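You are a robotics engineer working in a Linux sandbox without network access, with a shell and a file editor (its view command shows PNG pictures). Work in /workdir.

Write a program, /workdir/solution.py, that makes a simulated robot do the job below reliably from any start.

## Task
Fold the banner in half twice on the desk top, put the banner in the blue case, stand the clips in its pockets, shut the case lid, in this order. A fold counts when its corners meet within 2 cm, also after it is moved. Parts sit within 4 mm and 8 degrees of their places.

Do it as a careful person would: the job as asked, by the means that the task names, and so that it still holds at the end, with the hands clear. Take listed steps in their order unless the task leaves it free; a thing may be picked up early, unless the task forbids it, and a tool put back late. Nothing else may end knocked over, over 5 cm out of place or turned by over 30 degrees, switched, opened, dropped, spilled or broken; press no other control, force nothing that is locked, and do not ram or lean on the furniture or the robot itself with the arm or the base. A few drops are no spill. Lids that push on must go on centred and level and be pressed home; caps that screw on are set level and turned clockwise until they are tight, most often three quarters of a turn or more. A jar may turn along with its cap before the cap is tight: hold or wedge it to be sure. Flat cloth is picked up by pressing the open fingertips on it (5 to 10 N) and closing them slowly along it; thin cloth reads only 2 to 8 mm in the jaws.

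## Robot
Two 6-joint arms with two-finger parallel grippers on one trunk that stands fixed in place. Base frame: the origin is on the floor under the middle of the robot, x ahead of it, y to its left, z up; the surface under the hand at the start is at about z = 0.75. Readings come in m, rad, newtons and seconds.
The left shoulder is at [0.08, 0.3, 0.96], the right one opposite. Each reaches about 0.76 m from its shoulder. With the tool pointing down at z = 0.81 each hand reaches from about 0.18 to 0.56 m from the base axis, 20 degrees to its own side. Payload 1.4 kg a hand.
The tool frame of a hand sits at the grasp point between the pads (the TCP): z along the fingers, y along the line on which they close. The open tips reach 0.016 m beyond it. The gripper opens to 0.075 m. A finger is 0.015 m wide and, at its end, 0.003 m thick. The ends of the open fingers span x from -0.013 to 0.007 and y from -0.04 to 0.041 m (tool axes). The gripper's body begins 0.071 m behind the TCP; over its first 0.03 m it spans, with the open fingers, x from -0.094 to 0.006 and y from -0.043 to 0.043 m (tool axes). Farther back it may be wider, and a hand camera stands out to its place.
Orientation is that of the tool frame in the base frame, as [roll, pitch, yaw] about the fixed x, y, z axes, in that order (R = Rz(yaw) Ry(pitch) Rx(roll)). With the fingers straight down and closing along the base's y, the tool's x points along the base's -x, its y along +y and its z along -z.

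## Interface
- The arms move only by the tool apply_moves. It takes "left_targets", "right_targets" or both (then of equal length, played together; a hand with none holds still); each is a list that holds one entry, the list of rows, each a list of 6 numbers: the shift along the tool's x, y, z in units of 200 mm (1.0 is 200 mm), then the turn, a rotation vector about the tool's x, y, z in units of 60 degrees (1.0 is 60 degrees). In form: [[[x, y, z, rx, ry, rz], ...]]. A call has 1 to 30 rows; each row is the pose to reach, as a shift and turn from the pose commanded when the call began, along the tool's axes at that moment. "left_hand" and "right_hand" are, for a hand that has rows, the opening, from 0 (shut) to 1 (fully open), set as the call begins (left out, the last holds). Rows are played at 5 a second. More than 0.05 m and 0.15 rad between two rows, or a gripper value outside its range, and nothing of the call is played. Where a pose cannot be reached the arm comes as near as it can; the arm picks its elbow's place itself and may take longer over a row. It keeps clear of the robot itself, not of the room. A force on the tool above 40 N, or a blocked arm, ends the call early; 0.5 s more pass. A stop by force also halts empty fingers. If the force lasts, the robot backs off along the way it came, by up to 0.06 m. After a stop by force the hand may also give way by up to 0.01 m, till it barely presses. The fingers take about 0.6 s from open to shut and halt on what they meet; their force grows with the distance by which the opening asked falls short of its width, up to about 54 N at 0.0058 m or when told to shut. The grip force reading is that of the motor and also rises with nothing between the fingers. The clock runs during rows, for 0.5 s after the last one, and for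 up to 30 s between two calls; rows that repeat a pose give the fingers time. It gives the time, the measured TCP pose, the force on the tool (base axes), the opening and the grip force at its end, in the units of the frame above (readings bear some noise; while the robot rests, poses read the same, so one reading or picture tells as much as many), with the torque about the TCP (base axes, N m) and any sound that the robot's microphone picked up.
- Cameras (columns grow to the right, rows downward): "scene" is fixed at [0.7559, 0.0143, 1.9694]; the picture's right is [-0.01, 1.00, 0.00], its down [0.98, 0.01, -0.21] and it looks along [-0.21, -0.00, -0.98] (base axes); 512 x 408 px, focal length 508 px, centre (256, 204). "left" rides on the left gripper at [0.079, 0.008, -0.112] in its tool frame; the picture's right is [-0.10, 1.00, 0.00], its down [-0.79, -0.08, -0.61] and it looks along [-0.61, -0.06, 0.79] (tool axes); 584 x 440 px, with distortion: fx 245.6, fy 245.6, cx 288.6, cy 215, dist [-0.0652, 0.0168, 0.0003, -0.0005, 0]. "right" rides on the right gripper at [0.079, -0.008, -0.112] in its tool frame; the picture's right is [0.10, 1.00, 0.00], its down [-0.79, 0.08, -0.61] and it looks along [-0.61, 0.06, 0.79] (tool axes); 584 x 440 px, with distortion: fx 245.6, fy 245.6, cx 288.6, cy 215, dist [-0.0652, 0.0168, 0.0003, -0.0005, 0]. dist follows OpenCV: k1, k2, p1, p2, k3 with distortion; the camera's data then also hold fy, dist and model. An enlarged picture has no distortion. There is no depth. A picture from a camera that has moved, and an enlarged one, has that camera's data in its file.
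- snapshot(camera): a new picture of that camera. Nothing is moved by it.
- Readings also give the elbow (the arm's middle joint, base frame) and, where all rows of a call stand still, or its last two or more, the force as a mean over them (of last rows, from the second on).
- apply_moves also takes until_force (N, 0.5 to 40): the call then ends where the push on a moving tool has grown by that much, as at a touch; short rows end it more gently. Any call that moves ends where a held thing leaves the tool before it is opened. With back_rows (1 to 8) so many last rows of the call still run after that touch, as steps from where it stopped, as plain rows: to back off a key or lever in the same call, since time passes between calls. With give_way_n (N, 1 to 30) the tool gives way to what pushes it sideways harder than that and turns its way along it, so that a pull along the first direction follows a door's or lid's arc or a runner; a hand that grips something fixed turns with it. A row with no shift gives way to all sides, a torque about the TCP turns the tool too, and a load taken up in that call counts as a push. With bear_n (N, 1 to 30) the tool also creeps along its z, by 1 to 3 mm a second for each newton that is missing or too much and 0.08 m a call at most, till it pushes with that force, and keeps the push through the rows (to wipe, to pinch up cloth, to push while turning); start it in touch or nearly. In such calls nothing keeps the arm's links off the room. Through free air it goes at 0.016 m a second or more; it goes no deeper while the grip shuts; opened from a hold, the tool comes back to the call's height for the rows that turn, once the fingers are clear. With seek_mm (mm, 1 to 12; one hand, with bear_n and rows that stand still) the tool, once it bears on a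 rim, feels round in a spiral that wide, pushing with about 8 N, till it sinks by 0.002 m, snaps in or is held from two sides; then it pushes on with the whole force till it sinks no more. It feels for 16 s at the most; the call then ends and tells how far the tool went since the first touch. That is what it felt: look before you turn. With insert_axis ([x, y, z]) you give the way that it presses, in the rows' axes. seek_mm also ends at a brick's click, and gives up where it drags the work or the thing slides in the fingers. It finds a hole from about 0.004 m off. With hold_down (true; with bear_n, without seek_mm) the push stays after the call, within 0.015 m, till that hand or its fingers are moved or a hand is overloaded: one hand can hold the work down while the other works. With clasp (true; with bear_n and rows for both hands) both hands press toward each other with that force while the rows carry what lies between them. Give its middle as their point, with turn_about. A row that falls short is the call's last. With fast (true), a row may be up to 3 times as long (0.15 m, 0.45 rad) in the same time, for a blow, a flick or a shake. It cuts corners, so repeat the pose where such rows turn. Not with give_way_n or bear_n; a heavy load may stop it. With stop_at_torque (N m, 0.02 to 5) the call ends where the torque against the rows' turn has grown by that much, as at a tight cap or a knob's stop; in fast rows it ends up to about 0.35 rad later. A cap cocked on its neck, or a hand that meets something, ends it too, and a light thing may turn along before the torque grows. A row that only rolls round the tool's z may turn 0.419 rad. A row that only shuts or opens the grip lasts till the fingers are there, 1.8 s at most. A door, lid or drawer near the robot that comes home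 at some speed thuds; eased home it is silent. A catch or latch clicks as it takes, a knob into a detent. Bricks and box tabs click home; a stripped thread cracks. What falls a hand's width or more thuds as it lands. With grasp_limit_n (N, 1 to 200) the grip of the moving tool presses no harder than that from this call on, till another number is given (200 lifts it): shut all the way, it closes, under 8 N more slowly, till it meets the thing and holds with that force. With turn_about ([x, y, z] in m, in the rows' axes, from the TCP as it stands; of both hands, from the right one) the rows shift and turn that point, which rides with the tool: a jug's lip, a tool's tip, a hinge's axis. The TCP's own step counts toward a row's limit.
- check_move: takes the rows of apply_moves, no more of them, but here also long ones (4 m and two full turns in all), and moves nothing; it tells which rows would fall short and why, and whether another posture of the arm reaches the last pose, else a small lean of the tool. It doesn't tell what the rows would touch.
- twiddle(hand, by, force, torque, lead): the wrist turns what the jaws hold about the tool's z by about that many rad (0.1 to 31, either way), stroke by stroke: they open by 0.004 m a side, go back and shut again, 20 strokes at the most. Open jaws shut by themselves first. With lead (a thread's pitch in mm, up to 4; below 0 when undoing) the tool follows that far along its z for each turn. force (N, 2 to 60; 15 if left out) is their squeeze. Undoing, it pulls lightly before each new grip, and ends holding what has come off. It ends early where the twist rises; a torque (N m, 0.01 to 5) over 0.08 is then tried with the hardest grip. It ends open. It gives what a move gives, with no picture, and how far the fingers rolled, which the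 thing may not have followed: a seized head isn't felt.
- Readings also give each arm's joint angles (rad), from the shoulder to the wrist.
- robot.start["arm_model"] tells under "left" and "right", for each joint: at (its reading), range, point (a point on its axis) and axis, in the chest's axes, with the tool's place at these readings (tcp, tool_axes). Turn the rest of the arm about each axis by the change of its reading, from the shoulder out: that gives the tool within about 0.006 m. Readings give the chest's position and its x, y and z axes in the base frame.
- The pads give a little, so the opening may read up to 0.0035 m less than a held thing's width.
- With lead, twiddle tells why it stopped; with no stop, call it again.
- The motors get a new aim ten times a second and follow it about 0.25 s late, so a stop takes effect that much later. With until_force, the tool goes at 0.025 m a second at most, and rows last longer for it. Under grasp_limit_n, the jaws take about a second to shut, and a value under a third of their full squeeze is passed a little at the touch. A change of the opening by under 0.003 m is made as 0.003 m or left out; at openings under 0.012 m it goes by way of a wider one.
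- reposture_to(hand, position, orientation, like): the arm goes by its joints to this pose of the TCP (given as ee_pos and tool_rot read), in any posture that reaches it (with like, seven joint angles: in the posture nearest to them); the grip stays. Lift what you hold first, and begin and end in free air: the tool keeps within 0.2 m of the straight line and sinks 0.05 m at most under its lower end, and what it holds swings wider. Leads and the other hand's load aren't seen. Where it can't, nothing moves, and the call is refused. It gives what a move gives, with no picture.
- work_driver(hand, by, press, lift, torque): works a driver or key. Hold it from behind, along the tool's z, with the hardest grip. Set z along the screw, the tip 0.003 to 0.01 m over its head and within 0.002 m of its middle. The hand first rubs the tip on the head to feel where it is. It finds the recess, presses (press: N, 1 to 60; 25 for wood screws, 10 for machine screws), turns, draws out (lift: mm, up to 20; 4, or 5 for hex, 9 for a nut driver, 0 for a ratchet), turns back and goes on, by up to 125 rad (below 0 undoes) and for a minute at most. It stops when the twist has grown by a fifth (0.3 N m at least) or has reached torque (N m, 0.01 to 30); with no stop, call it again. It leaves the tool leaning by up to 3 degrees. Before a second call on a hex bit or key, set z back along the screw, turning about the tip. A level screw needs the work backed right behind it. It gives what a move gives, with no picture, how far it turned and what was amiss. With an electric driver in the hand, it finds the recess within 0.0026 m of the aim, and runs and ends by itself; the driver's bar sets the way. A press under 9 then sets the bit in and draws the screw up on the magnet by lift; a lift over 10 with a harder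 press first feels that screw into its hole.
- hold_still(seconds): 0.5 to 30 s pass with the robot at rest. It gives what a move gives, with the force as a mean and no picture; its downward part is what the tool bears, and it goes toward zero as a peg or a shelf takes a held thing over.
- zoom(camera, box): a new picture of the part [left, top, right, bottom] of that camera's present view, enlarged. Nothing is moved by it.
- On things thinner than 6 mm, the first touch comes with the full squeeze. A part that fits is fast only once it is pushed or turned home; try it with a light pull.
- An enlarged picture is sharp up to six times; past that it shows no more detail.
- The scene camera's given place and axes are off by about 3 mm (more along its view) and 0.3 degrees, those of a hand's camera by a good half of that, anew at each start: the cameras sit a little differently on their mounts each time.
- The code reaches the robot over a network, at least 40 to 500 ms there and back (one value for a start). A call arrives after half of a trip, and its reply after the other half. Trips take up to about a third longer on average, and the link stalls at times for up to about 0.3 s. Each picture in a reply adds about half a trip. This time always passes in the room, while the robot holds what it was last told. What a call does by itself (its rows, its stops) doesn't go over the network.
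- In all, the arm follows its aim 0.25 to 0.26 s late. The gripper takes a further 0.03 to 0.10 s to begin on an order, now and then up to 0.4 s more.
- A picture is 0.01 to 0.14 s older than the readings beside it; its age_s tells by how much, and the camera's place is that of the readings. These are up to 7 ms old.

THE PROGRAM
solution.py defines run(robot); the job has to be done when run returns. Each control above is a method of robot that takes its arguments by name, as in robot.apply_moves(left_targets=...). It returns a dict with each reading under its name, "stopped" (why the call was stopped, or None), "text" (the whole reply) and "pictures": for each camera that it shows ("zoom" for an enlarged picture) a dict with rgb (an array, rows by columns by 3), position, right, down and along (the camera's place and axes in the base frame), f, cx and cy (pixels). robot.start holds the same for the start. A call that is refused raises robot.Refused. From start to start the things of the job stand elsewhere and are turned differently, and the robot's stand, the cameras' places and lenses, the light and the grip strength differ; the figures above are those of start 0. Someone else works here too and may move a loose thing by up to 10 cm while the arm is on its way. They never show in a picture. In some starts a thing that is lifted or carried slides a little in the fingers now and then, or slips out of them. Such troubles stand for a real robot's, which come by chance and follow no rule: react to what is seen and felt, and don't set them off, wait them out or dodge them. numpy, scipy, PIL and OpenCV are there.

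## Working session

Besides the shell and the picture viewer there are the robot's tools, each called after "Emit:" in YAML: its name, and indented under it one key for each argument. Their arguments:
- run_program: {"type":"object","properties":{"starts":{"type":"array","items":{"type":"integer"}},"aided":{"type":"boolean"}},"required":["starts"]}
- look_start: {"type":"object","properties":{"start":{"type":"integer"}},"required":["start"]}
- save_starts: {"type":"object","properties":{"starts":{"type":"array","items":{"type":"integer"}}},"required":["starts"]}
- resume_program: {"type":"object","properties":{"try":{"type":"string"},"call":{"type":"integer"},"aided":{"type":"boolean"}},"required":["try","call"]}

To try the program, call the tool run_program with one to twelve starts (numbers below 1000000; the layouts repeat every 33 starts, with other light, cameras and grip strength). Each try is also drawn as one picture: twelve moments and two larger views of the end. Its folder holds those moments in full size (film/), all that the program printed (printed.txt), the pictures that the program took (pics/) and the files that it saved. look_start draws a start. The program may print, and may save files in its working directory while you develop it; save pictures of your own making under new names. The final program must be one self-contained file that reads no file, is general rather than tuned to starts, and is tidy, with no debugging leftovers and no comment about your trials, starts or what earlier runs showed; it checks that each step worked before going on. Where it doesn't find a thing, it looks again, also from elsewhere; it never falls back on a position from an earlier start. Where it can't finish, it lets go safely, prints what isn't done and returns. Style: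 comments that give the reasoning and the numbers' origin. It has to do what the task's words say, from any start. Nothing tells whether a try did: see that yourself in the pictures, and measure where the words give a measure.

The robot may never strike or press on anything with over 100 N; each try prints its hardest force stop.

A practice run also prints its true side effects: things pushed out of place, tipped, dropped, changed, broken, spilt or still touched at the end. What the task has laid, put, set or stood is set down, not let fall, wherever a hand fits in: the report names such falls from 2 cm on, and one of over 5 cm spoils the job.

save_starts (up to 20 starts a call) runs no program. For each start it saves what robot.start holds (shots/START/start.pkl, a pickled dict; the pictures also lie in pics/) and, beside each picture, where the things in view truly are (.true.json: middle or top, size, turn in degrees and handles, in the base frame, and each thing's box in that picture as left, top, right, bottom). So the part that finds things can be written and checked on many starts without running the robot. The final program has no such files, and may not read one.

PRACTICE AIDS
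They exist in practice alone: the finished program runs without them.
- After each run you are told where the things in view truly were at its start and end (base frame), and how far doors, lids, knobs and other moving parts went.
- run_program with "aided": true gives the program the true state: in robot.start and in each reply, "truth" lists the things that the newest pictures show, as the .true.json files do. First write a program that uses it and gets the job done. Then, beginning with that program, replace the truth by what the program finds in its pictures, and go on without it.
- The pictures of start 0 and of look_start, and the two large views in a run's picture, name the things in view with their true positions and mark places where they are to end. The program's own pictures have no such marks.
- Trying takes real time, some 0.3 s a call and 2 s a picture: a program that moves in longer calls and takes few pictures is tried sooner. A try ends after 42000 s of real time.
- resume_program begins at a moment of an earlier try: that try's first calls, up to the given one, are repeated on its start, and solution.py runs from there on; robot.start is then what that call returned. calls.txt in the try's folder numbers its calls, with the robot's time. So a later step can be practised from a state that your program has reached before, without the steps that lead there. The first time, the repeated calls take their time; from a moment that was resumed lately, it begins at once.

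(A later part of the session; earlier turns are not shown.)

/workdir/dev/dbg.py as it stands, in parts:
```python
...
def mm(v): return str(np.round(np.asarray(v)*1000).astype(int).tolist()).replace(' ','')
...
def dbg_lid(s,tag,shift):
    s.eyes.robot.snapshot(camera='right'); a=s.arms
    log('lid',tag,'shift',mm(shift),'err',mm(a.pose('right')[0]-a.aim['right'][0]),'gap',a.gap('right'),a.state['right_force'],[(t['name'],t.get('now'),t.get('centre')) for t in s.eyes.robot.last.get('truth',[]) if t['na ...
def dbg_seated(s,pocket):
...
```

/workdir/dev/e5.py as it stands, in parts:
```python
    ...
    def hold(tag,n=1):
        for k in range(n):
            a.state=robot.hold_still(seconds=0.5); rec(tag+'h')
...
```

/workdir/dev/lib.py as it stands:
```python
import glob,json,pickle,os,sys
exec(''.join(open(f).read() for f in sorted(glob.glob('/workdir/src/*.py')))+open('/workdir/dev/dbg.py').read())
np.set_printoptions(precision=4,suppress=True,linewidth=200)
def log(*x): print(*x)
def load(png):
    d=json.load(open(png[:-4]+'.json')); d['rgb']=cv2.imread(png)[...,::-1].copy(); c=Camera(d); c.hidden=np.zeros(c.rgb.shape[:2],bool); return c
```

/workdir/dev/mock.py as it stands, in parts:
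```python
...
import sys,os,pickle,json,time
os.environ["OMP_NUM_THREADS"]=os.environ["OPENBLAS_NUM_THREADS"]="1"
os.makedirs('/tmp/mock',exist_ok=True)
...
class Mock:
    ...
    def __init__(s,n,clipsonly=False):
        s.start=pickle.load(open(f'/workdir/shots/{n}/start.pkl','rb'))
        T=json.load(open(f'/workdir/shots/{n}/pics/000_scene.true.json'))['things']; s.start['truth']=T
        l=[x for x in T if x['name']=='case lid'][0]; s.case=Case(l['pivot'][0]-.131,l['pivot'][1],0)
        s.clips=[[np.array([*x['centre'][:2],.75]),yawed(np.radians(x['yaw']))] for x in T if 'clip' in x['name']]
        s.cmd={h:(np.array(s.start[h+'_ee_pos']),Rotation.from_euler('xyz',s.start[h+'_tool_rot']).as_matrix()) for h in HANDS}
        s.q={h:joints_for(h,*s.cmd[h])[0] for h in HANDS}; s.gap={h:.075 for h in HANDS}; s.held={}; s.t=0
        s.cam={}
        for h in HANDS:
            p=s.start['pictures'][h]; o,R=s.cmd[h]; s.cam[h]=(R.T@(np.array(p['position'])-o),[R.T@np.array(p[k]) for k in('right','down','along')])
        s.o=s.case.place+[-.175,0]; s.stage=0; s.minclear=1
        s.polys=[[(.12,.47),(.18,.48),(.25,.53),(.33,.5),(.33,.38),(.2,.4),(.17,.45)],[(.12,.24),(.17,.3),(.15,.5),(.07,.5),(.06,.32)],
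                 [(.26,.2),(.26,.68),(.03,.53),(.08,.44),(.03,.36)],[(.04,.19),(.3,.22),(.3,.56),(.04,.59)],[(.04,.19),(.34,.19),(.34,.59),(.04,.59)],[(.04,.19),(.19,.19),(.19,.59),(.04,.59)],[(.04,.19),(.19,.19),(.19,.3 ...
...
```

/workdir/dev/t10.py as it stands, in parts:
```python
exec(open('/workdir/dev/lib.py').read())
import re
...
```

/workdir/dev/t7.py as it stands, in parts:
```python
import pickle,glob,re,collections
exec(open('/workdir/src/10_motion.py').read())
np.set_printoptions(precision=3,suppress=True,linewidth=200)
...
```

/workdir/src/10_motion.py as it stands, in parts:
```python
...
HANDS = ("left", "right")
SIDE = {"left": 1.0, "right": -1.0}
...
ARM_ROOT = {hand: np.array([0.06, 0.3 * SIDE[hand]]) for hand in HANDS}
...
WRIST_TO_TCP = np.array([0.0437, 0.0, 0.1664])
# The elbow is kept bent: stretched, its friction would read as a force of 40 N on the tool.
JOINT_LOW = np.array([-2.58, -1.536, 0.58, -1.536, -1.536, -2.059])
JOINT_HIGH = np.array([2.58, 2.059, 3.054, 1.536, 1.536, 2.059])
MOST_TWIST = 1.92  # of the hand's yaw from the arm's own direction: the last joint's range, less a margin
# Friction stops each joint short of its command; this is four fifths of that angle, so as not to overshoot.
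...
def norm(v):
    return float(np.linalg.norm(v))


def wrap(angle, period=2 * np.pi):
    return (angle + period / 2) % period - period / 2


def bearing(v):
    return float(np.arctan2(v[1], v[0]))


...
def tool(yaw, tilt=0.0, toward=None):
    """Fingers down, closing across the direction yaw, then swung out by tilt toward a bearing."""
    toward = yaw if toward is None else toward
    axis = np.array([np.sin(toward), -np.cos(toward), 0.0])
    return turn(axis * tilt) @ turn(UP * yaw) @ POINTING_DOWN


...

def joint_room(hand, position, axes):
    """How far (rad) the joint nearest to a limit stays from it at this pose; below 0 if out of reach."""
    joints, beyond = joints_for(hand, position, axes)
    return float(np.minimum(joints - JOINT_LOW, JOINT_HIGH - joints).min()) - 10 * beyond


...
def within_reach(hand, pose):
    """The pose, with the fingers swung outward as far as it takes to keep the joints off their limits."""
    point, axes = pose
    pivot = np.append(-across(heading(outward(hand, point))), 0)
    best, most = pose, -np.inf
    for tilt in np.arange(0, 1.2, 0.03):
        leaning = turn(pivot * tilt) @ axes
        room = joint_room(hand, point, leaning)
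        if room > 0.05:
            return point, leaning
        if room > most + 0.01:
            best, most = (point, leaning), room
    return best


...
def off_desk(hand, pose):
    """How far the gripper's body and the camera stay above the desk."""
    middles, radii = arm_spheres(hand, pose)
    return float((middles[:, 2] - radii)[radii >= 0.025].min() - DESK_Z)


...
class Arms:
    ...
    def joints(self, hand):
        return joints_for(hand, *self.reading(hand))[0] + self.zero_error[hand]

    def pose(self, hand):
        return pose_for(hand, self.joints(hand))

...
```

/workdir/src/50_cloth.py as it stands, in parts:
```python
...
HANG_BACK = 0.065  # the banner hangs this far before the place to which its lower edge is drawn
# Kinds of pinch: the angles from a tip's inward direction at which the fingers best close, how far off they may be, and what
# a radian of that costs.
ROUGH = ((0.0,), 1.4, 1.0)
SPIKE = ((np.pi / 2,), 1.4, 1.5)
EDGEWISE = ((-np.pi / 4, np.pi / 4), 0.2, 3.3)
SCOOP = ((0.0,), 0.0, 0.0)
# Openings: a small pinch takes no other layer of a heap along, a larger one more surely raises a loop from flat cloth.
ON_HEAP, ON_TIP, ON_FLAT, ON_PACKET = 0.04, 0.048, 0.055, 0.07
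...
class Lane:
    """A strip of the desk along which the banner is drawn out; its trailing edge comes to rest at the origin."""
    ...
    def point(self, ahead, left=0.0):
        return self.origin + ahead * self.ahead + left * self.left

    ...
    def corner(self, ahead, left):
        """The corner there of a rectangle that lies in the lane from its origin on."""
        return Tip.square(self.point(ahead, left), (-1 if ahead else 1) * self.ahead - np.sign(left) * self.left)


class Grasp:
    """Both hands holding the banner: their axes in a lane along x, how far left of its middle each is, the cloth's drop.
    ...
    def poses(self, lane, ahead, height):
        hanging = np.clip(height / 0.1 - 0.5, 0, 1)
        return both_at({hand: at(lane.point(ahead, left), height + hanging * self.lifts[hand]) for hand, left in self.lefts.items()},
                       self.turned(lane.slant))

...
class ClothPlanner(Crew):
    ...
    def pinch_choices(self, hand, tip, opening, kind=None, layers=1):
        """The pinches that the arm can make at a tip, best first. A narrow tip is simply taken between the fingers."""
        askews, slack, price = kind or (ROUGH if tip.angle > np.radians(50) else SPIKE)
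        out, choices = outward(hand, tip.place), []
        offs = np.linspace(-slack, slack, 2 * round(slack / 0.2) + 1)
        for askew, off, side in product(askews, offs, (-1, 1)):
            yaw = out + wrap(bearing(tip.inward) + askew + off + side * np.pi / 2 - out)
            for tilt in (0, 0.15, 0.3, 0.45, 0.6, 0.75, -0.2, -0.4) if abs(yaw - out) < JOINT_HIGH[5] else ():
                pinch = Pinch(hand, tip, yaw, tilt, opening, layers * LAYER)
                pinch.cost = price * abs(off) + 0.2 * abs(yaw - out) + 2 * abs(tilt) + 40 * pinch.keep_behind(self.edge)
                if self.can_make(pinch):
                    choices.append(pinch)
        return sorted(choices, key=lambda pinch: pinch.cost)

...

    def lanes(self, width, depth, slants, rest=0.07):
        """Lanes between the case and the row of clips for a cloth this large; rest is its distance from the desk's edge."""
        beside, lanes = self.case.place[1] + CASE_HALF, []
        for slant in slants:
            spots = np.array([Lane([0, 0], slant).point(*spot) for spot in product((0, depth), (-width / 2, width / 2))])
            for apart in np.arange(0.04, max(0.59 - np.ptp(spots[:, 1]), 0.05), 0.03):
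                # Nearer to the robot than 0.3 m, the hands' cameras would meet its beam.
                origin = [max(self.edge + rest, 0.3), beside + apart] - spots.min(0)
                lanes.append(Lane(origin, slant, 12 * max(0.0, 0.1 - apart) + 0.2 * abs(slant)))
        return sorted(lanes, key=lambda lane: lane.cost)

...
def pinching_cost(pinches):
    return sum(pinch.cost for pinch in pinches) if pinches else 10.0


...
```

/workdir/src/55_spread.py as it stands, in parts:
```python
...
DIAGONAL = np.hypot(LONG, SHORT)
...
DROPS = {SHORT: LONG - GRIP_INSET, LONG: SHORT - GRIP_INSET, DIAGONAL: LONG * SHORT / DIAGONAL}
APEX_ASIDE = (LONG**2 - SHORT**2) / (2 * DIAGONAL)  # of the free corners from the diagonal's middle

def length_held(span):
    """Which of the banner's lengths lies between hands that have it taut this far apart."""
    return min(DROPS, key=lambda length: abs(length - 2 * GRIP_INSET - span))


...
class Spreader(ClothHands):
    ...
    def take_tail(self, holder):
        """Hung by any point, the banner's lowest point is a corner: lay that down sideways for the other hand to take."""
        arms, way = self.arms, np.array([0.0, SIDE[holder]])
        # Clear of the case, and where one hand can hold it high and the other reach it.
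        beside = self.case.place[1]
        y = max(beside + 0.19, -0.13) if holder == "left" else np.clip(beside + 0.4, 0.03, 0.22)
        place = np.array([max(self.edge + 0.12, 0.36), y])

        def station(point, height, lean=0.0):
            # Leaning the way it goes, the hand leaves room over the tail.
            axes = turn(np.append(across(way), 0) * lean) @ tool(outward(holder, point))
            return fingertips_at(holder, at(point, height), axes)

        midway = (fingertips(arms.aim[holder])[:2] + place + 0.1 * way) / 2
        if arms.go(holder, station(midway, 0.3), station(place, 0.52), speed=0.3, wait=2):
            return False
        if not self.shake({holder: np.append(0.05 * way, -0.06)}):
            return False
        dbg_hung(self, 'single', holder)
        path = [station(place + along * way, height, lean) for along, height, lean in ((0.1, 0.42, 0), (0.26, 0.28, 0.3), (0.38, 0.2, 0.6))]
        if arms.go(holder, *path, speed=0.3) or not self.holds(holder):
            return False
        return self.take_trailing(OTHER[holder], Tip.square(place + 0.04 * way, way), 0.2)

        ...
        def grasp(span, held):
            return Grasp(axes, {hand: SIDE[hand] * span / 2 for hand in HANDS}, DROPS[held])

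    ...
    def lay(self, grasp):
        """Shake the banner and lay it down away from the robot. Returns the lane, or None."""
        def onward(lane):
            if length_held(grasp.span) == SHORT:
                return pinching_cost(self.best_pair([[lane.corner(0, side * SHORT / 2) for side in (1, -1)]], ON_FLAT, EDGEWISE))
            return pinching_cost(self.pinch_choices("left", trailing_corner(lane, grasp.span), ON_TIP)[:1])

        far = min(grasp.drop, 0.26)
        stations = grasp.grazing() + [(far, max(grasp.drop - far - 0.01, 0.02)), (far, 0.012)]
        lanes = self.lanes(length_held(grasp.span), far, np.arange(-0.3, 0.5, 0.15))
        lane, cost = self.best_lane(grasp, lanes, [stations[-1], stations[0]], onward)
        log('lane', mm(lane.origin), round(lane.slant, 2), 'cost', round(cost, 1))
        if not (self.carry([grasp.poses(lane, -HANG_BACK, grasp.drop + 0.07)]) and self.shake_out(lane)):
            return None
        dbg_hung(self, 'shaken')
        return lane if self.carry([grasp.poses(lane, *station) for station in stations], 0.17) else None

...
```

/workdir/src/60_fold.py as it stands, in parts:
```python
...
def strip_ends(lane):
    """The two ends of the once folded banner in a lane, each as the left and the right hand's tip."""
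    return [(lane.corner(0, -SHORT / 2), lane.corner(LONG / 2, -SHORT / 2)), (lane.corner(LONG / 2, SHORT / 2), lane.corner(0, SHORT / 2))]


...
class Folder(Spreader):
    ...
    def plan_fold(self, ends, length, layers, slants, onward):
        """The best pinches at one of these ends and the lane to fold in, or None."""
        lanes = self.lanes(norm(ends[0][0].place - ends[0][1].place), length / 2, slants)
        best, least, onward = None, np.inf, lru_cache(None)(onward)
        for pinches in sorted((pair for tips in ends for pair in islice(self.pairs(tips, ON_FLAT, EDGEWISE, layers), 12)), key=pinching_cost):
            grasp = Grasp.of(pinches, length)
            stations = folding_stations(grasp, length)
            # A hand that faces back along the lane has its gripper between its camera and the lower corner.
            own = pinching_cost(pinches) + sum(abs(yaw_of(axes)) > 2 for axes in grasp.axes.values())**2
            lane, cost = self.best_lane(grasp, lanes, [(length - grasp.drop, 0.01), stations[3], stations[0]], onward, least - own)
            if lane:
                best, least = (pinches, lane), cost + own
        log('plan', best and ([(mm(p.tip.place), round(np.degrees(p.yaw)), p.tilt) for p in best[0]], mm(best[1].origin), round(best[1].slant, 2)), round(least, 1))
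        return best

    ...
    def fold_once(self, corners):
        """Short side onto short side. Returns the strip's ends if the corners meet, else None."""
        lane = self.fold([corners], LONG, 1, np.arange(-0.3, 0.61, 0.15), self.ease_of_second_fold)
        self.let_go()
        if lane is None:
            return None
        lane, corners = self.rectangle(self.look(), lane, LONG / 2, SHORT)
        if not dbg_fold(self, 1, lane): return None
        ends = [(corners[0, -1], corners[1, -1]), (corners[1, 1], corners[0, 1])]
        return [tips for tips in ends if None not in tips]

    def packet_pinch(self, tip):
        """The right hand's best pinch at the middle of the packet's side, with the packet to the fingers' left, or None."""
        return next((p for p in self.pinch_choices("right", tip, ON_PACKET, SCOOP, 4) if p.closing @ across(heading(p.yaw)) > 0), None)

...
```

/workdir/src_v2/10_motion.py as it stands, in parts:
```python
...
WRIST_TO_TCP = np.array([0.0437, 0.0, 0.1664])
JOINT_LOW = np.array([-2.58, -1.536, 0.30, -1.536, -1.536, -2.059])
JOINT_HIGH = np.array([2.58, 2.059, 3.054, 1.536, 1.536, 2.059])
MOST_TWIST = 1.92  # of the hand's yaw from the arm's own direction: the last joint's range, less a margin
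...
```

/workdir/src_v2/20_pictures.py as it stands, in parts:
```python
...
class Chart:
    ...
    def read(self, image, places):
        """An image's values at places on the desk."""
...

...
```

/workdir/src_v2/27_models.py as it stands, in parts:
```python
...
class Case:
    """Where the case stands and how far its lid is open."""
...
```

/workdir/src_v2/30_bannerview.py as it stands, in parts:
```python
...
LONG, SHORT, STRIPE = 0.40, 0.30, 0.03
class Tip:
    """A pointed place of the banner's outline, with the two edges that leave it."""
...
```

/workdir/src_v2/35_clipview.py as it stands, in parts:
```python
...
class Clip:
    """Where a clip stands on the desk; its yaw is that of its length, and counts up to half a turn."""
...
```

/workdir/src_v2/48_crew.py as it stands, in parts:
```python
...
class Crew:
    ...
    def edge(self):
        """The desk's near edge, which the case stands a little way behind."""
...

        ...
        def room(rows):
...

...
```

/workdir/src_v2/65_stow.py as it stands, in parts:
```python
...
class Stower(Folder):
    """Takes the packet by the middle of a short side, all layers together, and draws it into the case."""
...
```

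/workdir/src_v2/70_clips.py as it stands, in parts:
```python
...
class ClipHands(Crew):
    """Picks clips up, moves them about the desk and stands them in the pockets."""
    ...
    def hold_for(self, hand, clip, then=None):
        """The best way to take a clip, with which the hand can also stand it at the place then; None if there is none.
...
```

```bash
cd /workdir && python3 - <<'P'
def sub(f,a,b,n=1):
    s=open(f).read(); assert s.count(a)>=1,(f,a); open(f,'w').write(s.replace(a,b) if n==0 else s.replace(a,b,n))
c='src/50_cloth.py'
sub(c,'''# Kinds of pinch: the angles from a tip's inward direction at which the fingers best close, how far off they may be, and what
# a radian of that costs.
ROUGH = ((0.0,), 1.4, 1.0)
SPIKE = ((np.pi / 2,), 1.4, 1.5)
EDGEWISE = ((-np.pi / 4, np.pi / 4), 0.2, 3.3)
SCOOP = ((0.0,), 0.0, 0.0)
''','''# Kinds of pinch: the angle from a tip's inward direction at which the fingers best close, the widest such angle, and what
# a radian off the best costs. Closing along an edge leaves a corner least creased.
ROUGH = (0.0, 1.4, 1.0)
SPIKE = (np.pi / 2, 1.6, 1.5)
EDGEWISE = (np.pi / 4, 1.0, 3.3)
SCOOP = (0.0, 0.1, 0.0)
''')
sub(c,'askews, slack, price = kind','best, widest, price = kind')
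sub(c,'''        offs = np.linspace(-slack, slack, 2 * round(slack / 0.2) + 1)
        for askew, off, side in product(askews, offs, (-1, 1)):
            yaw = out + wrap(bearing(tip.inward) + askew + off + side * np.pi / 2 - out)
''','''        askews = [askew for askew in np.arange(-7, 9) * np.pi / 16 if abs(askew) < widest]
        for askew, side in product(askews, (-1, 1)):
            yaw, off = out + wrap(bearing(tip.inward) + askew + side * np.pi / 2 - out), abs(askew) - best
''')
sub(c,'''    def lanes(self, width, depth, slants, rest=0.07):
        """Lanes between the case and the row of clips for a cloth this large; rest is its distance from the desk's edge."""''','''    def lanes(self, widths, depth, slants):
        """Lanes between the case and the row of clips for a cloth with this near and far width and this depth."""''')
sub(c,'''            spots = np.array([Lane([0, 0], slant).point(*spot) for spot in product((0, depth), (-width / 2, width / 2))])
''','''            spots = np.array([Lane([0, 0], slant).point(ahead, side * width / 2) for ahead, width in zip((0, depth), widths) for side in (1, -1)])
''')
sub(c,'max(self.edge + rest, 0.3)','max(self.edge + 0.06, 0.3)')
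s='src/55_spread.py'
sub(s,'''        lanes = self.lanes(length_held(grasp.span), far, np.arange(-0.3, 0.5, 0.15))
''','''        lanes = self.lanes((2 * APEX_ASIDE if held == DIAGONAL else held, held), far, SLANTS)
''')
sub(s,'''        def onward(lane):
            if length_held(grasp.span) == SHORT:''','''        def onward(lane):
            if held == SHORT:''')
sub(s,'        far = min(grasp.drop, 0.26)\n','        held, far = length_held(grasp.span), min(grasp.drop, 0.26)\n')
sub(s,'''APEX_ASIDE =''','''SLANTS = np.arange(-0.9, 0.61, 0.15)
APEX_ASIDE =''')
f='src/60_fold.py'
sub(f,'self.lanes(norm(ends[0][0].place - ends[0][1].place), length / 2, slants)','self.lanes([norm(ends[0][0].place - ends[0][1].place)] * 2, length / 2, slants)')
sub(f,'np.arange(-0.3, 0.61, 0.15)','SLANTS')
P
cat > dev/plans.py <<'P'
import os,time
os.environ["OMP_NUM_THREADS"]=os.environ["OPENBLAS_NUM_THREADS"]="1"
exec(open('/workdir/dev/lib.py').read())
from types import SimpleNamespace as NS
def one(c):
    global log
    out=[]; log=lambda *x:out.append(' '.join(map(str,x)).replace('np.float64','').replace("'",''))
    case=Case(c[1],c[0],0); s=Stower(NS(),NS(case=case,first_case=case)); t=time.time()
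    s.carry=lambda *a,**k:True; s.shake_out=lambda *a:True; globals()['dbg_hung']=lambda *a:None
    for span,held in((.445,DIAGONAL),(.24,SHORT)):
        lane=s.lay(Grasp({h:tool(-0.2*SIDE[h]) for h in HANDS},{h:SIDE[h]*span/2 for h in HANDS},DROPS[held]))
    t1=time.time()
    p=s.plan_fold([[lane.corner(0,k*SHORT/2) for k in(1,-1)]],LONG,1,SLANTS,s.ease_of_second_fold); t2=time.time()
    def onward(lane):
        pinch = s.packet_pinch(Tip.side(lane.point(SHORT / 4, -LONG / 4), lane.left)); return pinching_cost(pinch and [pinch])
    if p: p=s.plan_fold(strip_ends(p[1]),SHORT,2,np.arange(-1.5,1.51,.25),onward)
    return f"{c} t={t1-t:.0f},{t2-t1:.0f},{time.time()-t2:.0f}\n  "+'\n  '.join(out)
from multiprocessing import Pool
for r in Pool(2).map(one,[(-.515,.435),(-.465,.485),(-.315,.435),(-.265,.385),(-.265,.485),(-.215,.435),(-.215,.485),(-.165,.385),(-.165,.435),(-.115,.435)],1): print(r)
P
python3 dev/plans.py
```

```text
(-0.515, 0.435) t=2,24,2
  lane [341,22] -0.3 cost 0.8
  lane [320,-47] 0.0 cost 1.4
  plan ([([320,103], 0, 0), ([320,-197], 0, 0)], [422,79], (-0.75)) 1.2
  plan ([([320,-31], -43, 0.15), ([466,-167], 47, 0)], [320,-97], (0.0)) 0.9
(-0.465, 0.485) t=3,24,3
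  lane [391,72] -0.3 cost 1.3
  lane [370,3] 0.0 cost 1.9
  plan ([([370,153], 0, 0), ([370,-147], 0, 0)], [487,103], (-0.9)) 1.7
  plan ([([370,9], -52, 0.3), ([494,-147], 38, 0)], [370,-107], (0.0)) 1.2
(-0.315, 0.435) t=2,23,3
  lane [341,222] -0.3 cost 1.0
  lane [320,93] 0.0 cost 1.4
  plan ([([320,243], 0, 0), ([320,-57], 0, 0)], [422,159], (-0.75)) 1.2
  plan ([([320,49], -43, 0.3), ([466,-87], 47, 0)], [320,13], (0.0)) 1.2
(-0.265, 0.385) t=1,24,1
  lane [321,272] -0.3 cost 0.9
  lane [300,113] 0.0 cost 1.2
  plan ([([300,263], 0, 0), ([300,-37], 0, 0)], [417,213], (-0.9)) 1.2
  plan ([([300,119], -52, 0.15), ([424,-37], 38, 0)], [325,60], (0.25)) 1.0
(-0.265, 0.485) t=3,26,2
  lane [391,272] -0.3 cost 1.7
  lane [370,113] 0.0 cost 2.0
  plan ([([370,263], 0, 0), ([370,-37], 0, 0)], [487,213], (-0.9)) 2.2
  plan ([([370,119], 38, 0), ([494,-37], 128, 0.15)], [370,63], (0.0)) 1.5
(-0.215, 0.435) t=2,27,2
  lane [341,181] 0.3 cost 1.4
  lane [320,163] 0.0 cost 1.6
  plan ([([320,313], 0, 0), ([320,13], 0, 0)], [422,259], (-0.75)) 2.0
  plan ([([320,149], 47, 0), ([466,13], 137, 0.15)], [320,113], (0.0)) 1.5
(-0.215, 0.485) t=3,25,3
  lane [425,356] -0.9 cost 1.9
  lane [370,163] 0.0 cost 2.2
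  plan ([([370,313], 0, 0), ([370,13], 0, 0)], [455,249], (-0.6)) 2.8
  plan ([([370,126], -34, 0.3), ([535,13], 56, 0.45)], [370,113], (0.0)) 2.4
(-0.165, 0.385) t=2,27,5
  lane [348,409] -0.75 cost 1.4
  lane [300,213] 0.0 cost 1.6
  plan ([([300,363], 0, 0), ([300,63], 90, 0)], [417,313], (-0.9)) 2.4
  plan ([([300,219], -52, 0.3), ([424,63], 38, 0.3)], [300,163], (0.0)) 2.0
(-0.165, 0.435) t=2,26,6
  lane [368,409] -0.75 cost 1.5
  lane [320,213] 0.0 cost 1.8
  plan ([([320,363], 0, 0), ([320,63], 0, 0)], [437,283], (-0.9)) 2.5
  plan ([([320,189], 38, 0), ([444,33], 128, 0.15)], [320,163], (0.0)) 1.8
(-0.115, 0.435) t=3,25,6
  lane [360,455] -0.6 cost 2.0
  lane [320,293] 0.0 cost 3.1
  plan ([([320,443], 0, 0), ([320,143], 90, 0.3)], [405,319], (-0.6)) 3.4
  plan ([([320,196], -34, 0.3), ([485,83], 56, 0.45)], [320,213], (0.0)) 2.9
```

```bash
cd /workdir && sed -n 1,152p src/70_clips.py; sed -n 190,270p src/70_clips.py
```

```text
# ---------------------------------------------------------------------------------------------
# The clips
# ---------------------------------------------------------------------------------------------

CLIP_GRIP_HEIGHT = 0.016  # of the fingertips over the clip's foot: they stay above the pockets' frame
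CLIP_HOVER = 0.045  # from here the hand camera sees all of the clip past the fingers
CLIP_PACE = 0.25  # a clip that slips out at this speed is too slow to topple
# A pocket leaves 1.2 mm a side and the arm hits a place to about 2 mm, so the clip goes in leaning, one corner first.
# Across and along the pocket: the lean, how far from the far walls the corner enters, how far past them the hand aims.
POCKET_LEAN, POCKET_ENTRY, POCKET_OVER = np.array([0.2, 0.16]), 0.005, np.array([0.007, 0.01])
POCKET_PRESS = 0.003  # the hand aims this far under what the clip rides on


class Hold:
    """A way for a hand to hold a clip: the hand's yaw and tilt, and the clip's yaw against the hand's."""

    def __init__(self, hand, yaw, tilt, twist, opening):
        self.hand, self.yaw, self.tilt, self.twist, self.opening = hand, yaw, tilt, twist, opening
        self.high = 0.0  # how much higher than planned the fingers took it

    def pose(self, place, yaw, rise=0.0):
        """The hand's pose when the held clip stands at a place. Tilted fingers reach a little past its middle."""
        axes = tool(yaw, self.tilt)
        past, lower = (0.006 * self.tilt, 0.004) if self.tilt else (-0.003, 0.0)
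        return at(place + past * heading(yaw), CLIP_GRIP_HEIGHT - lower + rise) - TIP * axes[:, 2], axes


class PocketView:
    """A pocket and the held clip as one picture shows both, so that the errors of arm and camera drop out.

    The seat is the shift of the clip's foot from the TCP and its turn, in the tool's axes.
    """

    def __init__(self, floor, axes, seat):
        self.floor, self.axes, self.seat = floor, axes, seat

    def foot(self, pose):
        """Where the clip's foot is against the pocket's floor when the hand has this pose."""
        return (pose[0] + pose[1] @ self.seat[:3] - self.floor) @ self.axes

    def pose(self, yaw, shift, height, lean=(0, 0)):
        """The hand's pose with the clip's foot this far from the pocket's floor, and its top leaning that way."""
        axes = self.axes @ turn(np.append(across(lean), 0)) @ tool(yaw) @ turn(-self.seat[3:])
        return self.floor + self.axes @ np.append(shift, height) - axes @ self.seat[:3], axes


class ClipHands(Crew):
    """Picks clips up, moves them about the desk and stands them in the pockets."""

    def __init__(self, arms, eyes):
        super().__init__(arms, eyes)
        self.others, self.outline = [], np.zeros((0, 2))  # the clips and the banner that a hand has to keep off

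    def survey(self, count):
        """The clips on the desk; if the scene camera shows fewer than so many, the hands' cameras look too."""
        self.park()
        clips = self.eyes.clips()
        for camera in self.other_views() if len(clips) < count else ():
            clips += [new for new in self.eyes.clips(camera)
                      if new.match > 0.6 and all(norm(new.place - clip.place) > 0.035 for clip in clips)]
            if len(clips) >= count:
                break
        return clips

    def room(self, hand, pose, opening):
        """How far fingers, gripper and camera stay from the case and from what lies on the desk, taken as 35 mm high."""
        fingers = [[x, side * (opening / 2 + 0.006), 0.008, 0.007] for side in (-1, 1) for x in (-0.008, 0.003)]
        spheres = np.vstack([fingers, HAND_SPHERES[[0, 1, 2, 3, 8, 9]]])
        middles = pose[0] + spheres[:, :3] @ pose[1].T
        things = np.vstack([self.outline] + [other.solid().edges()[0][:, :2] for other in self.others])
        level = np.linalg.norm(middles[:, None, :2] - things, axis=-1).min(1, initial=1)
        gaps = np.hypot(level, np.maximum(middles[:, 2] - DESK_Z - 0.035, 0)) - spheres[:, 3]
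        return min(gaps.min(), self.case.clearance(hand, pose), off_trunk(hand, pose))

    def hold_for(self, hand, clip, then=None):
        """The best way to take a clip, with which the hand can also stand it at the place then; None if there is none.

        The right hand takes it as the pockets need it: upright and across its width.
        """
        out, best, least = outward(hand, clip.place), None, np.inf
        ways = product(range(4), (0, -0.25, 0.25, -0.5, 0.5), np.arange(0, 0.91, 0.1))
        for quarter, off, tilt in ways if hand == "left" else product((0, 2), [0], [0]):
            yaw = out + wrap(clip.yaw + quarter * np.pi / 2 + off - out)
            cost = 1.2 * (quarter % 2) + 4 * abs(off) + 2 * tilt + 0.3 * abs(yaw - out)
            if cost > least or abs(yaw - out) > MOST_TWIST:
                continue
            width = 2 * (CLIP_HALF[0] * abs(np.sin(yaw - clip.yaw)) + CLIP_HALF[1] * abs(np.cos(yaw - clip.yaw)))
            hold = Hold(hand, yaw, tilt, quarter * np.pi / 2, width + (0.01 if clip.foot > 0 else 0.018))
            poses = [hold.pose(clip.place, yaw)] + ([] if then is None else [hold.pose(then, outward(hand, then))])
            if min(joint_room(hand, *pose) for pose in poses) > 0.05:
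                cost += 200 * max(0.0, 0.008 - self.room(hand, poses[0], hold.opening))
                if cost < least:
                    best, least = hold, cost
        return best

    def sight(self, hand, clip):
        """The clip nearest to an expected one as the hand's camera shows it, or None."""
        camera = self.eyes.from_hand(hand)
        patches = [patch for patch in orange_patches(camera) if norm(patch[0] - clip.place) < 0.15]
        if not patches:
            return None
        seen = fit_clip(camera, *min(patches, key=lambda patch: norm(patch[0] - clip.place)), clip.foot, 0.005)
        log('sight', hand[0], mm(seen.place - clip.place), round(np.degrees(seen.yaw)), 'foot', mm(seen.foot), round(seen.match, 2))
        return seen if seen.match > 0.45 else None

    def pick(self, hand, clip, then=None):
        """Returns the hold, or None if the clip wasn't got. It may have been moved meanwhile, so the hand looks first."""
        arms = self.arms
        for _ in range(3):
            self.others = [other for other in self.others if norm(other.place - clip.place) > 0.022]
            hold = self.hold_for(hand, clip, then)
            if hold is None:
                return None
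            self.travel({hand: within_reach(hand, hold.pose(clip.place, hold.yaw, CLIP_HOVER))}, {hand: hold.opening}, wait=1)
            seen = self.sight(hand, clip)
            if seen is None:
                return None
            turned = wrap(seen.yaw - clip.yaw, np.pi)
            if norm(seen.place - clip.place) < 0.02 and abs(turned) < 0.25:
                break
            clip = Clip(*seen.place, seen.yaw, clip.foot)
        else:
            return None
        hold.yaw += turned
        arms.go(hand, within_reach(hand, hold.pose(seen.place, hold.yaw, seen.foot + 0.025)), speed=0.1, wait=1)
        lag = (arms.aim[hand][0] - arms.pose(hand)[0])[:2]
        arms.go(hand, hold.pose(seen.place + lag, hold.yaw, seen.foot), speed=0.06)
        log('pick', hand[0], mm(seen.place), 'yaw', round(np.degrees(hold.yaw)), 'tilt', round(hold.tilt, 1), 'twist', round(hold.twist, 1), 'off', mm(arms.pose(hand)[0] - hold.pose(seen.place, hold.yaw, seen.foot)[0]))
        arms.grip({hand: 0.0}, grasp_limit_n=30)
        hold.high = arms.pose(hand)[0][2] - hold.pose(seen.place, hold.yaw, seen.foot)[0][2]
        log('gap', arms.gap(hand))
        if self.has_clip(hand):
            return hold
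        arms.grip({hand: hold.opening})
        return None

    def has_clip(self, hand):
        return 0.019 < self.arms.gap(hand) < 0.05

    def put(self, hold, place, yaw):
        """Stand the held clip on the desk, with the hand at the given yaw. Returns whether it came along."""
        arms, hand = self.arms, hold.hand
        if self.travel({hand: within_reach(hand, hold.pose(place, yaw, 0.02))}, height=0.09, pace=CLIP_PACE):
            arms.grip({hand: 0.0})
        if not self.has_clip(hand):
            return False
        # Aiming a little into the desk, the soft arm makes sure that the clip stands before the fingers open.
        arms.go(hand, within_reach(hand, hold.pose(place, yaw, 0.012)), hold.pose(place, yaw, hold.high - 0.005), speed=[0.15, 0.05])
        log('put', hand[0], mm(place), 'off', mm(arms.pose(hand)[0] - hold.pose(place, yaw, hold.high)[0]), arms.state[hand + '_force'])
        arms.grip({hand: hold.opening})
        arms.go(hand, within_reach(hand, hold.pose(place, yaw, 0.04)), speed=0.12)
        return True
    def view_pocket(self, pocket, seat):
        """What the right hand's camera shows of a pocket and the held clip, or None."""
        camera, (point, axes) = self.eyes.from_hand("right"), self.arms.pose("right")
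        case = self.eyes.case_from("right", camera)
        if case is None:
            return None
        screen = CASE_BODY.placed(*case).as_screen()
        seat, _, match = fit_edges(lambda v: (CLIP.placed(point + axes @ v[:3], axes @ turn(v[3:]) @ POINTING_DOWN) + screen, camera),
                                   seat, [0.003, 0.002, 0.002, 0.01, 0.04, 0.01], orangeness(camera.rgb), (14, 7, 4, 3), camera.hidden)
        view = PocketView(case[0] + case[1] @ [POCKET_X, pocket, CASE_FLOOR], case[1], seat)
        log('  seat', (seat[:3] * 1000).round(1), np.degrees(seat[3:]).round(1), round(match, 2), 'off', mm(view.foot((point, axes))))
        dbg_pocket(self, pocket)
        return view if match > 0.35 else None

    def insert(self, hold, pocket, yaw):
        """Stand the clip that the right hand holds in a pocket; yaw is the hand's against the case. Returns whether it is in."""
        arms = self.arms
        seat = np.array([-0.003, 0, TIP + CLIP_GRIP_HEIGHT + hold.high, 0, 0, 0])
        above = self.case.point([POCKET_X, pocket, seat[2] + CASE_RIM + 0.012]), tool(self.case.yaw + yaw)
        if self.travel({"right": above}, height=0.095, wait=1, pace=CLIP_PACE):
            return False
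        view = self.view_pocket(pocket, seat)
        # Leaning away from the case's near wall and toward its middle keeps the fingers off the walls.
        way, half = np.array([1.0, -np.sign(pocket)]), np.array(CLIP_HALF[::-1])
        lean, entry, over = POCKET_LEAN * way, -POCKET_ENTRY * way, POCKET_OVER * way
        # The foot's heights at which the low corner is on the floor, level with the frame, and the high edges rest on the frame.
        down = half @ POCKET_LEAN
        level = down + FRAME_TOP - CASE_FLOOR
        deep, shallow = np.sort(level - (half + POCKET_HALF - POCKET_ENTRY) * POCKET_LEAN)
        # The low corner dips in; sliding on, it meets the pocket's two walls, and the high edges slip off the frame.
        steps = [(entry, shallow, lean), ([over[0], entry[1]], deep, lean), (over * [0.7, 1], deep - 0.002, lean),
                 (0.0012 * way, down, lean), (0 * way, 0, 0 * lean)]
        for attempt in range(4):
            if view is None:
                return False
            if attempt:
                arms.go("right", view.pose(yaw, [0, 0], level + 0.015), speed=0.06)
            arms.go("right", view.pose(yaw, entry, level + 0.012, lean), view.pose(yaw, entry, level + 0.005, lean), speed=0.04, wait=1)
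            view = self.view_pocket(pocket, view.seat)
            if view is None:
                return False
            lag = arms.aim["right"][0] - arms.pose("right")[0]
            for shift, height, leaning in steps:
                point, axes = view.pose(yaw, shift, height - POCKET_PRESS, leaning)
                if arms.go("right", (point + lag, axes), speed=0.025):
                    break
            log('  in', mm(view.foot(arms.pose("right"))), arms.state['right_force'])
            if self.has_clip("right") and view.foot(arms.pose("right"))[2] < 0.004:
                arms.grip({"right": 0.031})
                arms.go("right", raised(arms.aim["right"], 0.05), speed=0.08)
                dbg_seated(self, pocket)
                return True
        return False

    def stand_clips(self):
        """Each clip goes from the left hand over the desk to the right one, which alone reaches all pockets."""
        for _ in range(12):
            self.park()
            self.locate_case()
            filled, astray = self.eyes.clips_at_case()
            # The hand faces the way that its wrist turns most easily, and has the filled pockets behind it.
            side = 1 if outward("right", self.case.point([POCKET_X, 0, 0])) > self.case.yaw else -1
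            empty = [pocket for pocket in POCKET_YS[::side] if pocket not in filled]
            if not empty:
                return
            self.others = astray or self.survey(len(empty))
            if not self.others:
                raise Trouble("a clip is not to be seen")
            clip = min(self.others, key=lambda clip: norm(clip.place - ARM_ROOT["right"]))
            if not astray and norm(clip.place - ARM_ROOT["right"]) > 0.46:
                hold = self.pick("left", min(self.others, key=lambda clip: norm(clip.place - ARM_ROOT["left"])))
                clip = hold and self.set_out(hold)
                self.park()
            hold = clip and self.pick("right", clip)
            if hold and not self.insert(hold, empty[0], side * np.pi / 2) and self.has_clip("right"):
                self.set_out(hold)
        raise Trouble("not all clips would go into the pockets")
```

```bash
cd /workdir && cat > /tmp/t3.py <<'P'
exec(open('/workdir/dev/lib.py').read())
from types import SimpleNamespace as NS
for n in range(33):
    T=json.load(open(f'/workdir/shots/{n}/pics/000_scene.true.json'))['things']
    l=[x for x in T if x['name']=='case lid'][0]; case=Case(l['pivot'][0]-.131,l['pivot'][1],0)
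    s=ClipHands(NS(),NS(case=case,first_case=case)); out=[]
    for x in T:
        if 'clip' in x['name']:
            c=Clip(*x['centre'][:2],np.radians(x['yaw'])); r=norm(c.place-ARM_ROOT['left'])
            if r>.55:
                o=[]
                for lo in (.3,.58):
                    JOINT_LOW[2]=lo; h=s.hold_for('left',c); o.append(h and (round(h.tilt,1),round(np.degrees(wrap(h.yaw-c.yaw,np.pi/2))),int(round(h.twist/1.57))%2,round(off_desk('left',h.pose(c.place,h.yaw)),3)))
                out.append((mm(c.place),round(r,2),o))
    if out: print(n,str(out).replace('np.float64',''))
P
python3 /tmp/t3.py
```

```text
2 [('[650,471]', 0.61, [((0.6), 0, 1, 0.048), ((0.6), 0, 1, 0.048)])]
5 [('[729,115]', 0.69, [((0.9), 14, 0, 0.005), ((0.9), 29, 0, 0.005)])]
6 [('[721,351]', 0.66, [((0.8), 0, 1, 0.02), ((0.9), 0, 1, 0.005)])]
7 [('[606,417]', 0.56, [((0.3), 0, 1, 0.071), ((0.4), 0, 1, 0.072)])]
9 [('[661,209]', 0.61, [((0.5), 0, 0, 0.061), ((0.6), 0, 0, 0.048)])]
12 [('[680,359]', 0.62, [((0.6), 0, 1, 0.048), ((0.6), 0, 1, 0.048)])]
14 [('[756,298]', 0.7, [((0.9), 29, 0, 0.005), None])]
15 [('[652,567]', 0.65, [((0.7), 0, 1, 0.034), ((0.7), 0, 1, 0.034)])]
19 [('[636,265]', 0.58, [((0.4), 0, 0, 0.072), ((0.5), 0, 0, 0.061)])]
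22 [('[683,386]', 0.63, [((0.7), 0, 0, 0.034), ((0.7), 0, 0, 0.034)])]
23 [('[707,352]', 0.65, [((0.8), 0, 0, 0.02), ((0.9), 0, 0, 0.005)])]
24 [('[589,512]', 0.57, [((0.4), 0, 0, 0.072), ((0.4), 0, 0, 0.072)])]
27 [('[571,589]', 0.59, [((0.4), 0, 1, 0.072), ((0.5), 0, 1, 0.061)])]
28 [('[649,501]', 0.62, [((0.6), 0, 1, 0.048), ((0.6), 0, 1, 0.048)])]
30 [('[614,360]', 0.56, [((0.3), 0, 1, 0.071), ((0.4), 0, 1, 0.072)])]
```

```bash
cd /workdir && python3 - <<'P'
def sub(f,a,b,n=1):
    s=open(f).read(); assert s.count(a)>=1,(f,a); open(f,'w').write(s.replace(a,b) if n==0 else s.replace(a,b,n))
m='src/10_motion.py'
sub(m,'''# The elbow is kept bent: stretched, its friction would read as a force of 40 N on the tool.
JOINT_LOW = np.array([-2.58, -1.536, 0.58, -1.536, -1.536, -2.059])
''','''JOINT_LOW = np.array([-2.58, -1.536, 0.30, -1.536, -1.536, -2.059])
''')
sub(m,'''MOST_TWIST =''','''# Where there is a choice the elbow is kept bent: stretched, its friction can read as a force of 40 N on the tool.
ELBOW_BENT = 0.58
MOST_TWIST =''')
sub(m,'''def joint_room(hand, position, axes):''','''def joint_room(hand, position, axes, elbow=ELBOW_BENT):''')
sub(m,'''    return float(np.minimum(joints - JOINT_LOW, JOINT_HIGH - joints).min()) - 10 * beyond''','''    return float(min(*(joints - JOINT_LOW), *(JOINT_HIGH - joints), joints[2] - elbow)) - 10 * beyond''')
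sub(m,'''        room = joint_room(hand, point, leaning)
''','''        room = joint_room(hand, point, leaning, elbow=0)
''')
c='src/70_clips.py'
sub(c,'''            if min(joint_room(hand, *pose) for pose in poses) > 0.05:
                cost += 200 * max(0.0, 0.008 - self.room(hand, poses[0], hold.opening))''','''            if min(joint_room(hand, *pose, elbow=0) for pose in poses) > 0.05:
                cost += 200 * max(0.0, 0.008 - self.room(hand, poses[0], hold.opening)) - 4 * min(joint_room(hand, *poses[0]) - 0.1, 0)''')
P
grep -n "joint_room" src/80_lid.py src/45_calibration.py src/48_crew.py; dev/b.sh e19; (CLOTH=1 python3 dev/mock.py 13 > /tmp/m13.txt 2>&1 &  python3 dev/mock.py 14 > /tmp/m16.txt 2>&1; wait); for n in 13 16; do grep -E "MOCK [^s]|Trace|Error|Trouble|RESULT|DONE|TIME|plan|TIGHT" /tmp/m$n.txt | cut -c1-150; done
```

```text
src/80_lid.py:18:            if joint_room("right", point, axes) > 0.12:
built
[151.6|37] plan ([('[320,443]', 0, 0), ('[320,143]', 90, 0.3)], '[405,319]', np.float64(-0.6)) 3.4
[187.2|47] plan ([('[319,196]', -34, 0.3), ('[485,81]', 56, 0.45)], '[345,211]', np.float64(0.25)) 2.8
[248.9|55] STOW RESULT True
[248.9|55] ALL DONE
[191.1|37] plan ([('[319,274]', 0, 0), ('[318,-28]', 90, 0)], '[423,160]', np.float64(-0.75)) 1.1
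[227.2|42] plan ([('[320,50]', -42, 0.3), ('[468,-88]', 48, 0)], '[320,14]', np.float64(0.0)) 1.2
[283.0|50] STOW RESULT True
[441.8|60] MOCK low left 0.755
[443.1|60] MOCK low left 0.755
[489.7|65] MOCK near lid right 0.002 [ 0.617 -0.315  1.073]
[489.7|65] MOCK near lid right -0.007 [ 0.624 -0.315  1.067]
[489.7|65] MOCK near lid right -0.012 [ 0.632 -0.315  1.06 ]
[489.7|65] MOCK near lid right -0.012 [ 0.632 -0.315  1.06 ]
[521.7|66] MOCK low right 0.755
[527.0|66] ALL DONE
```

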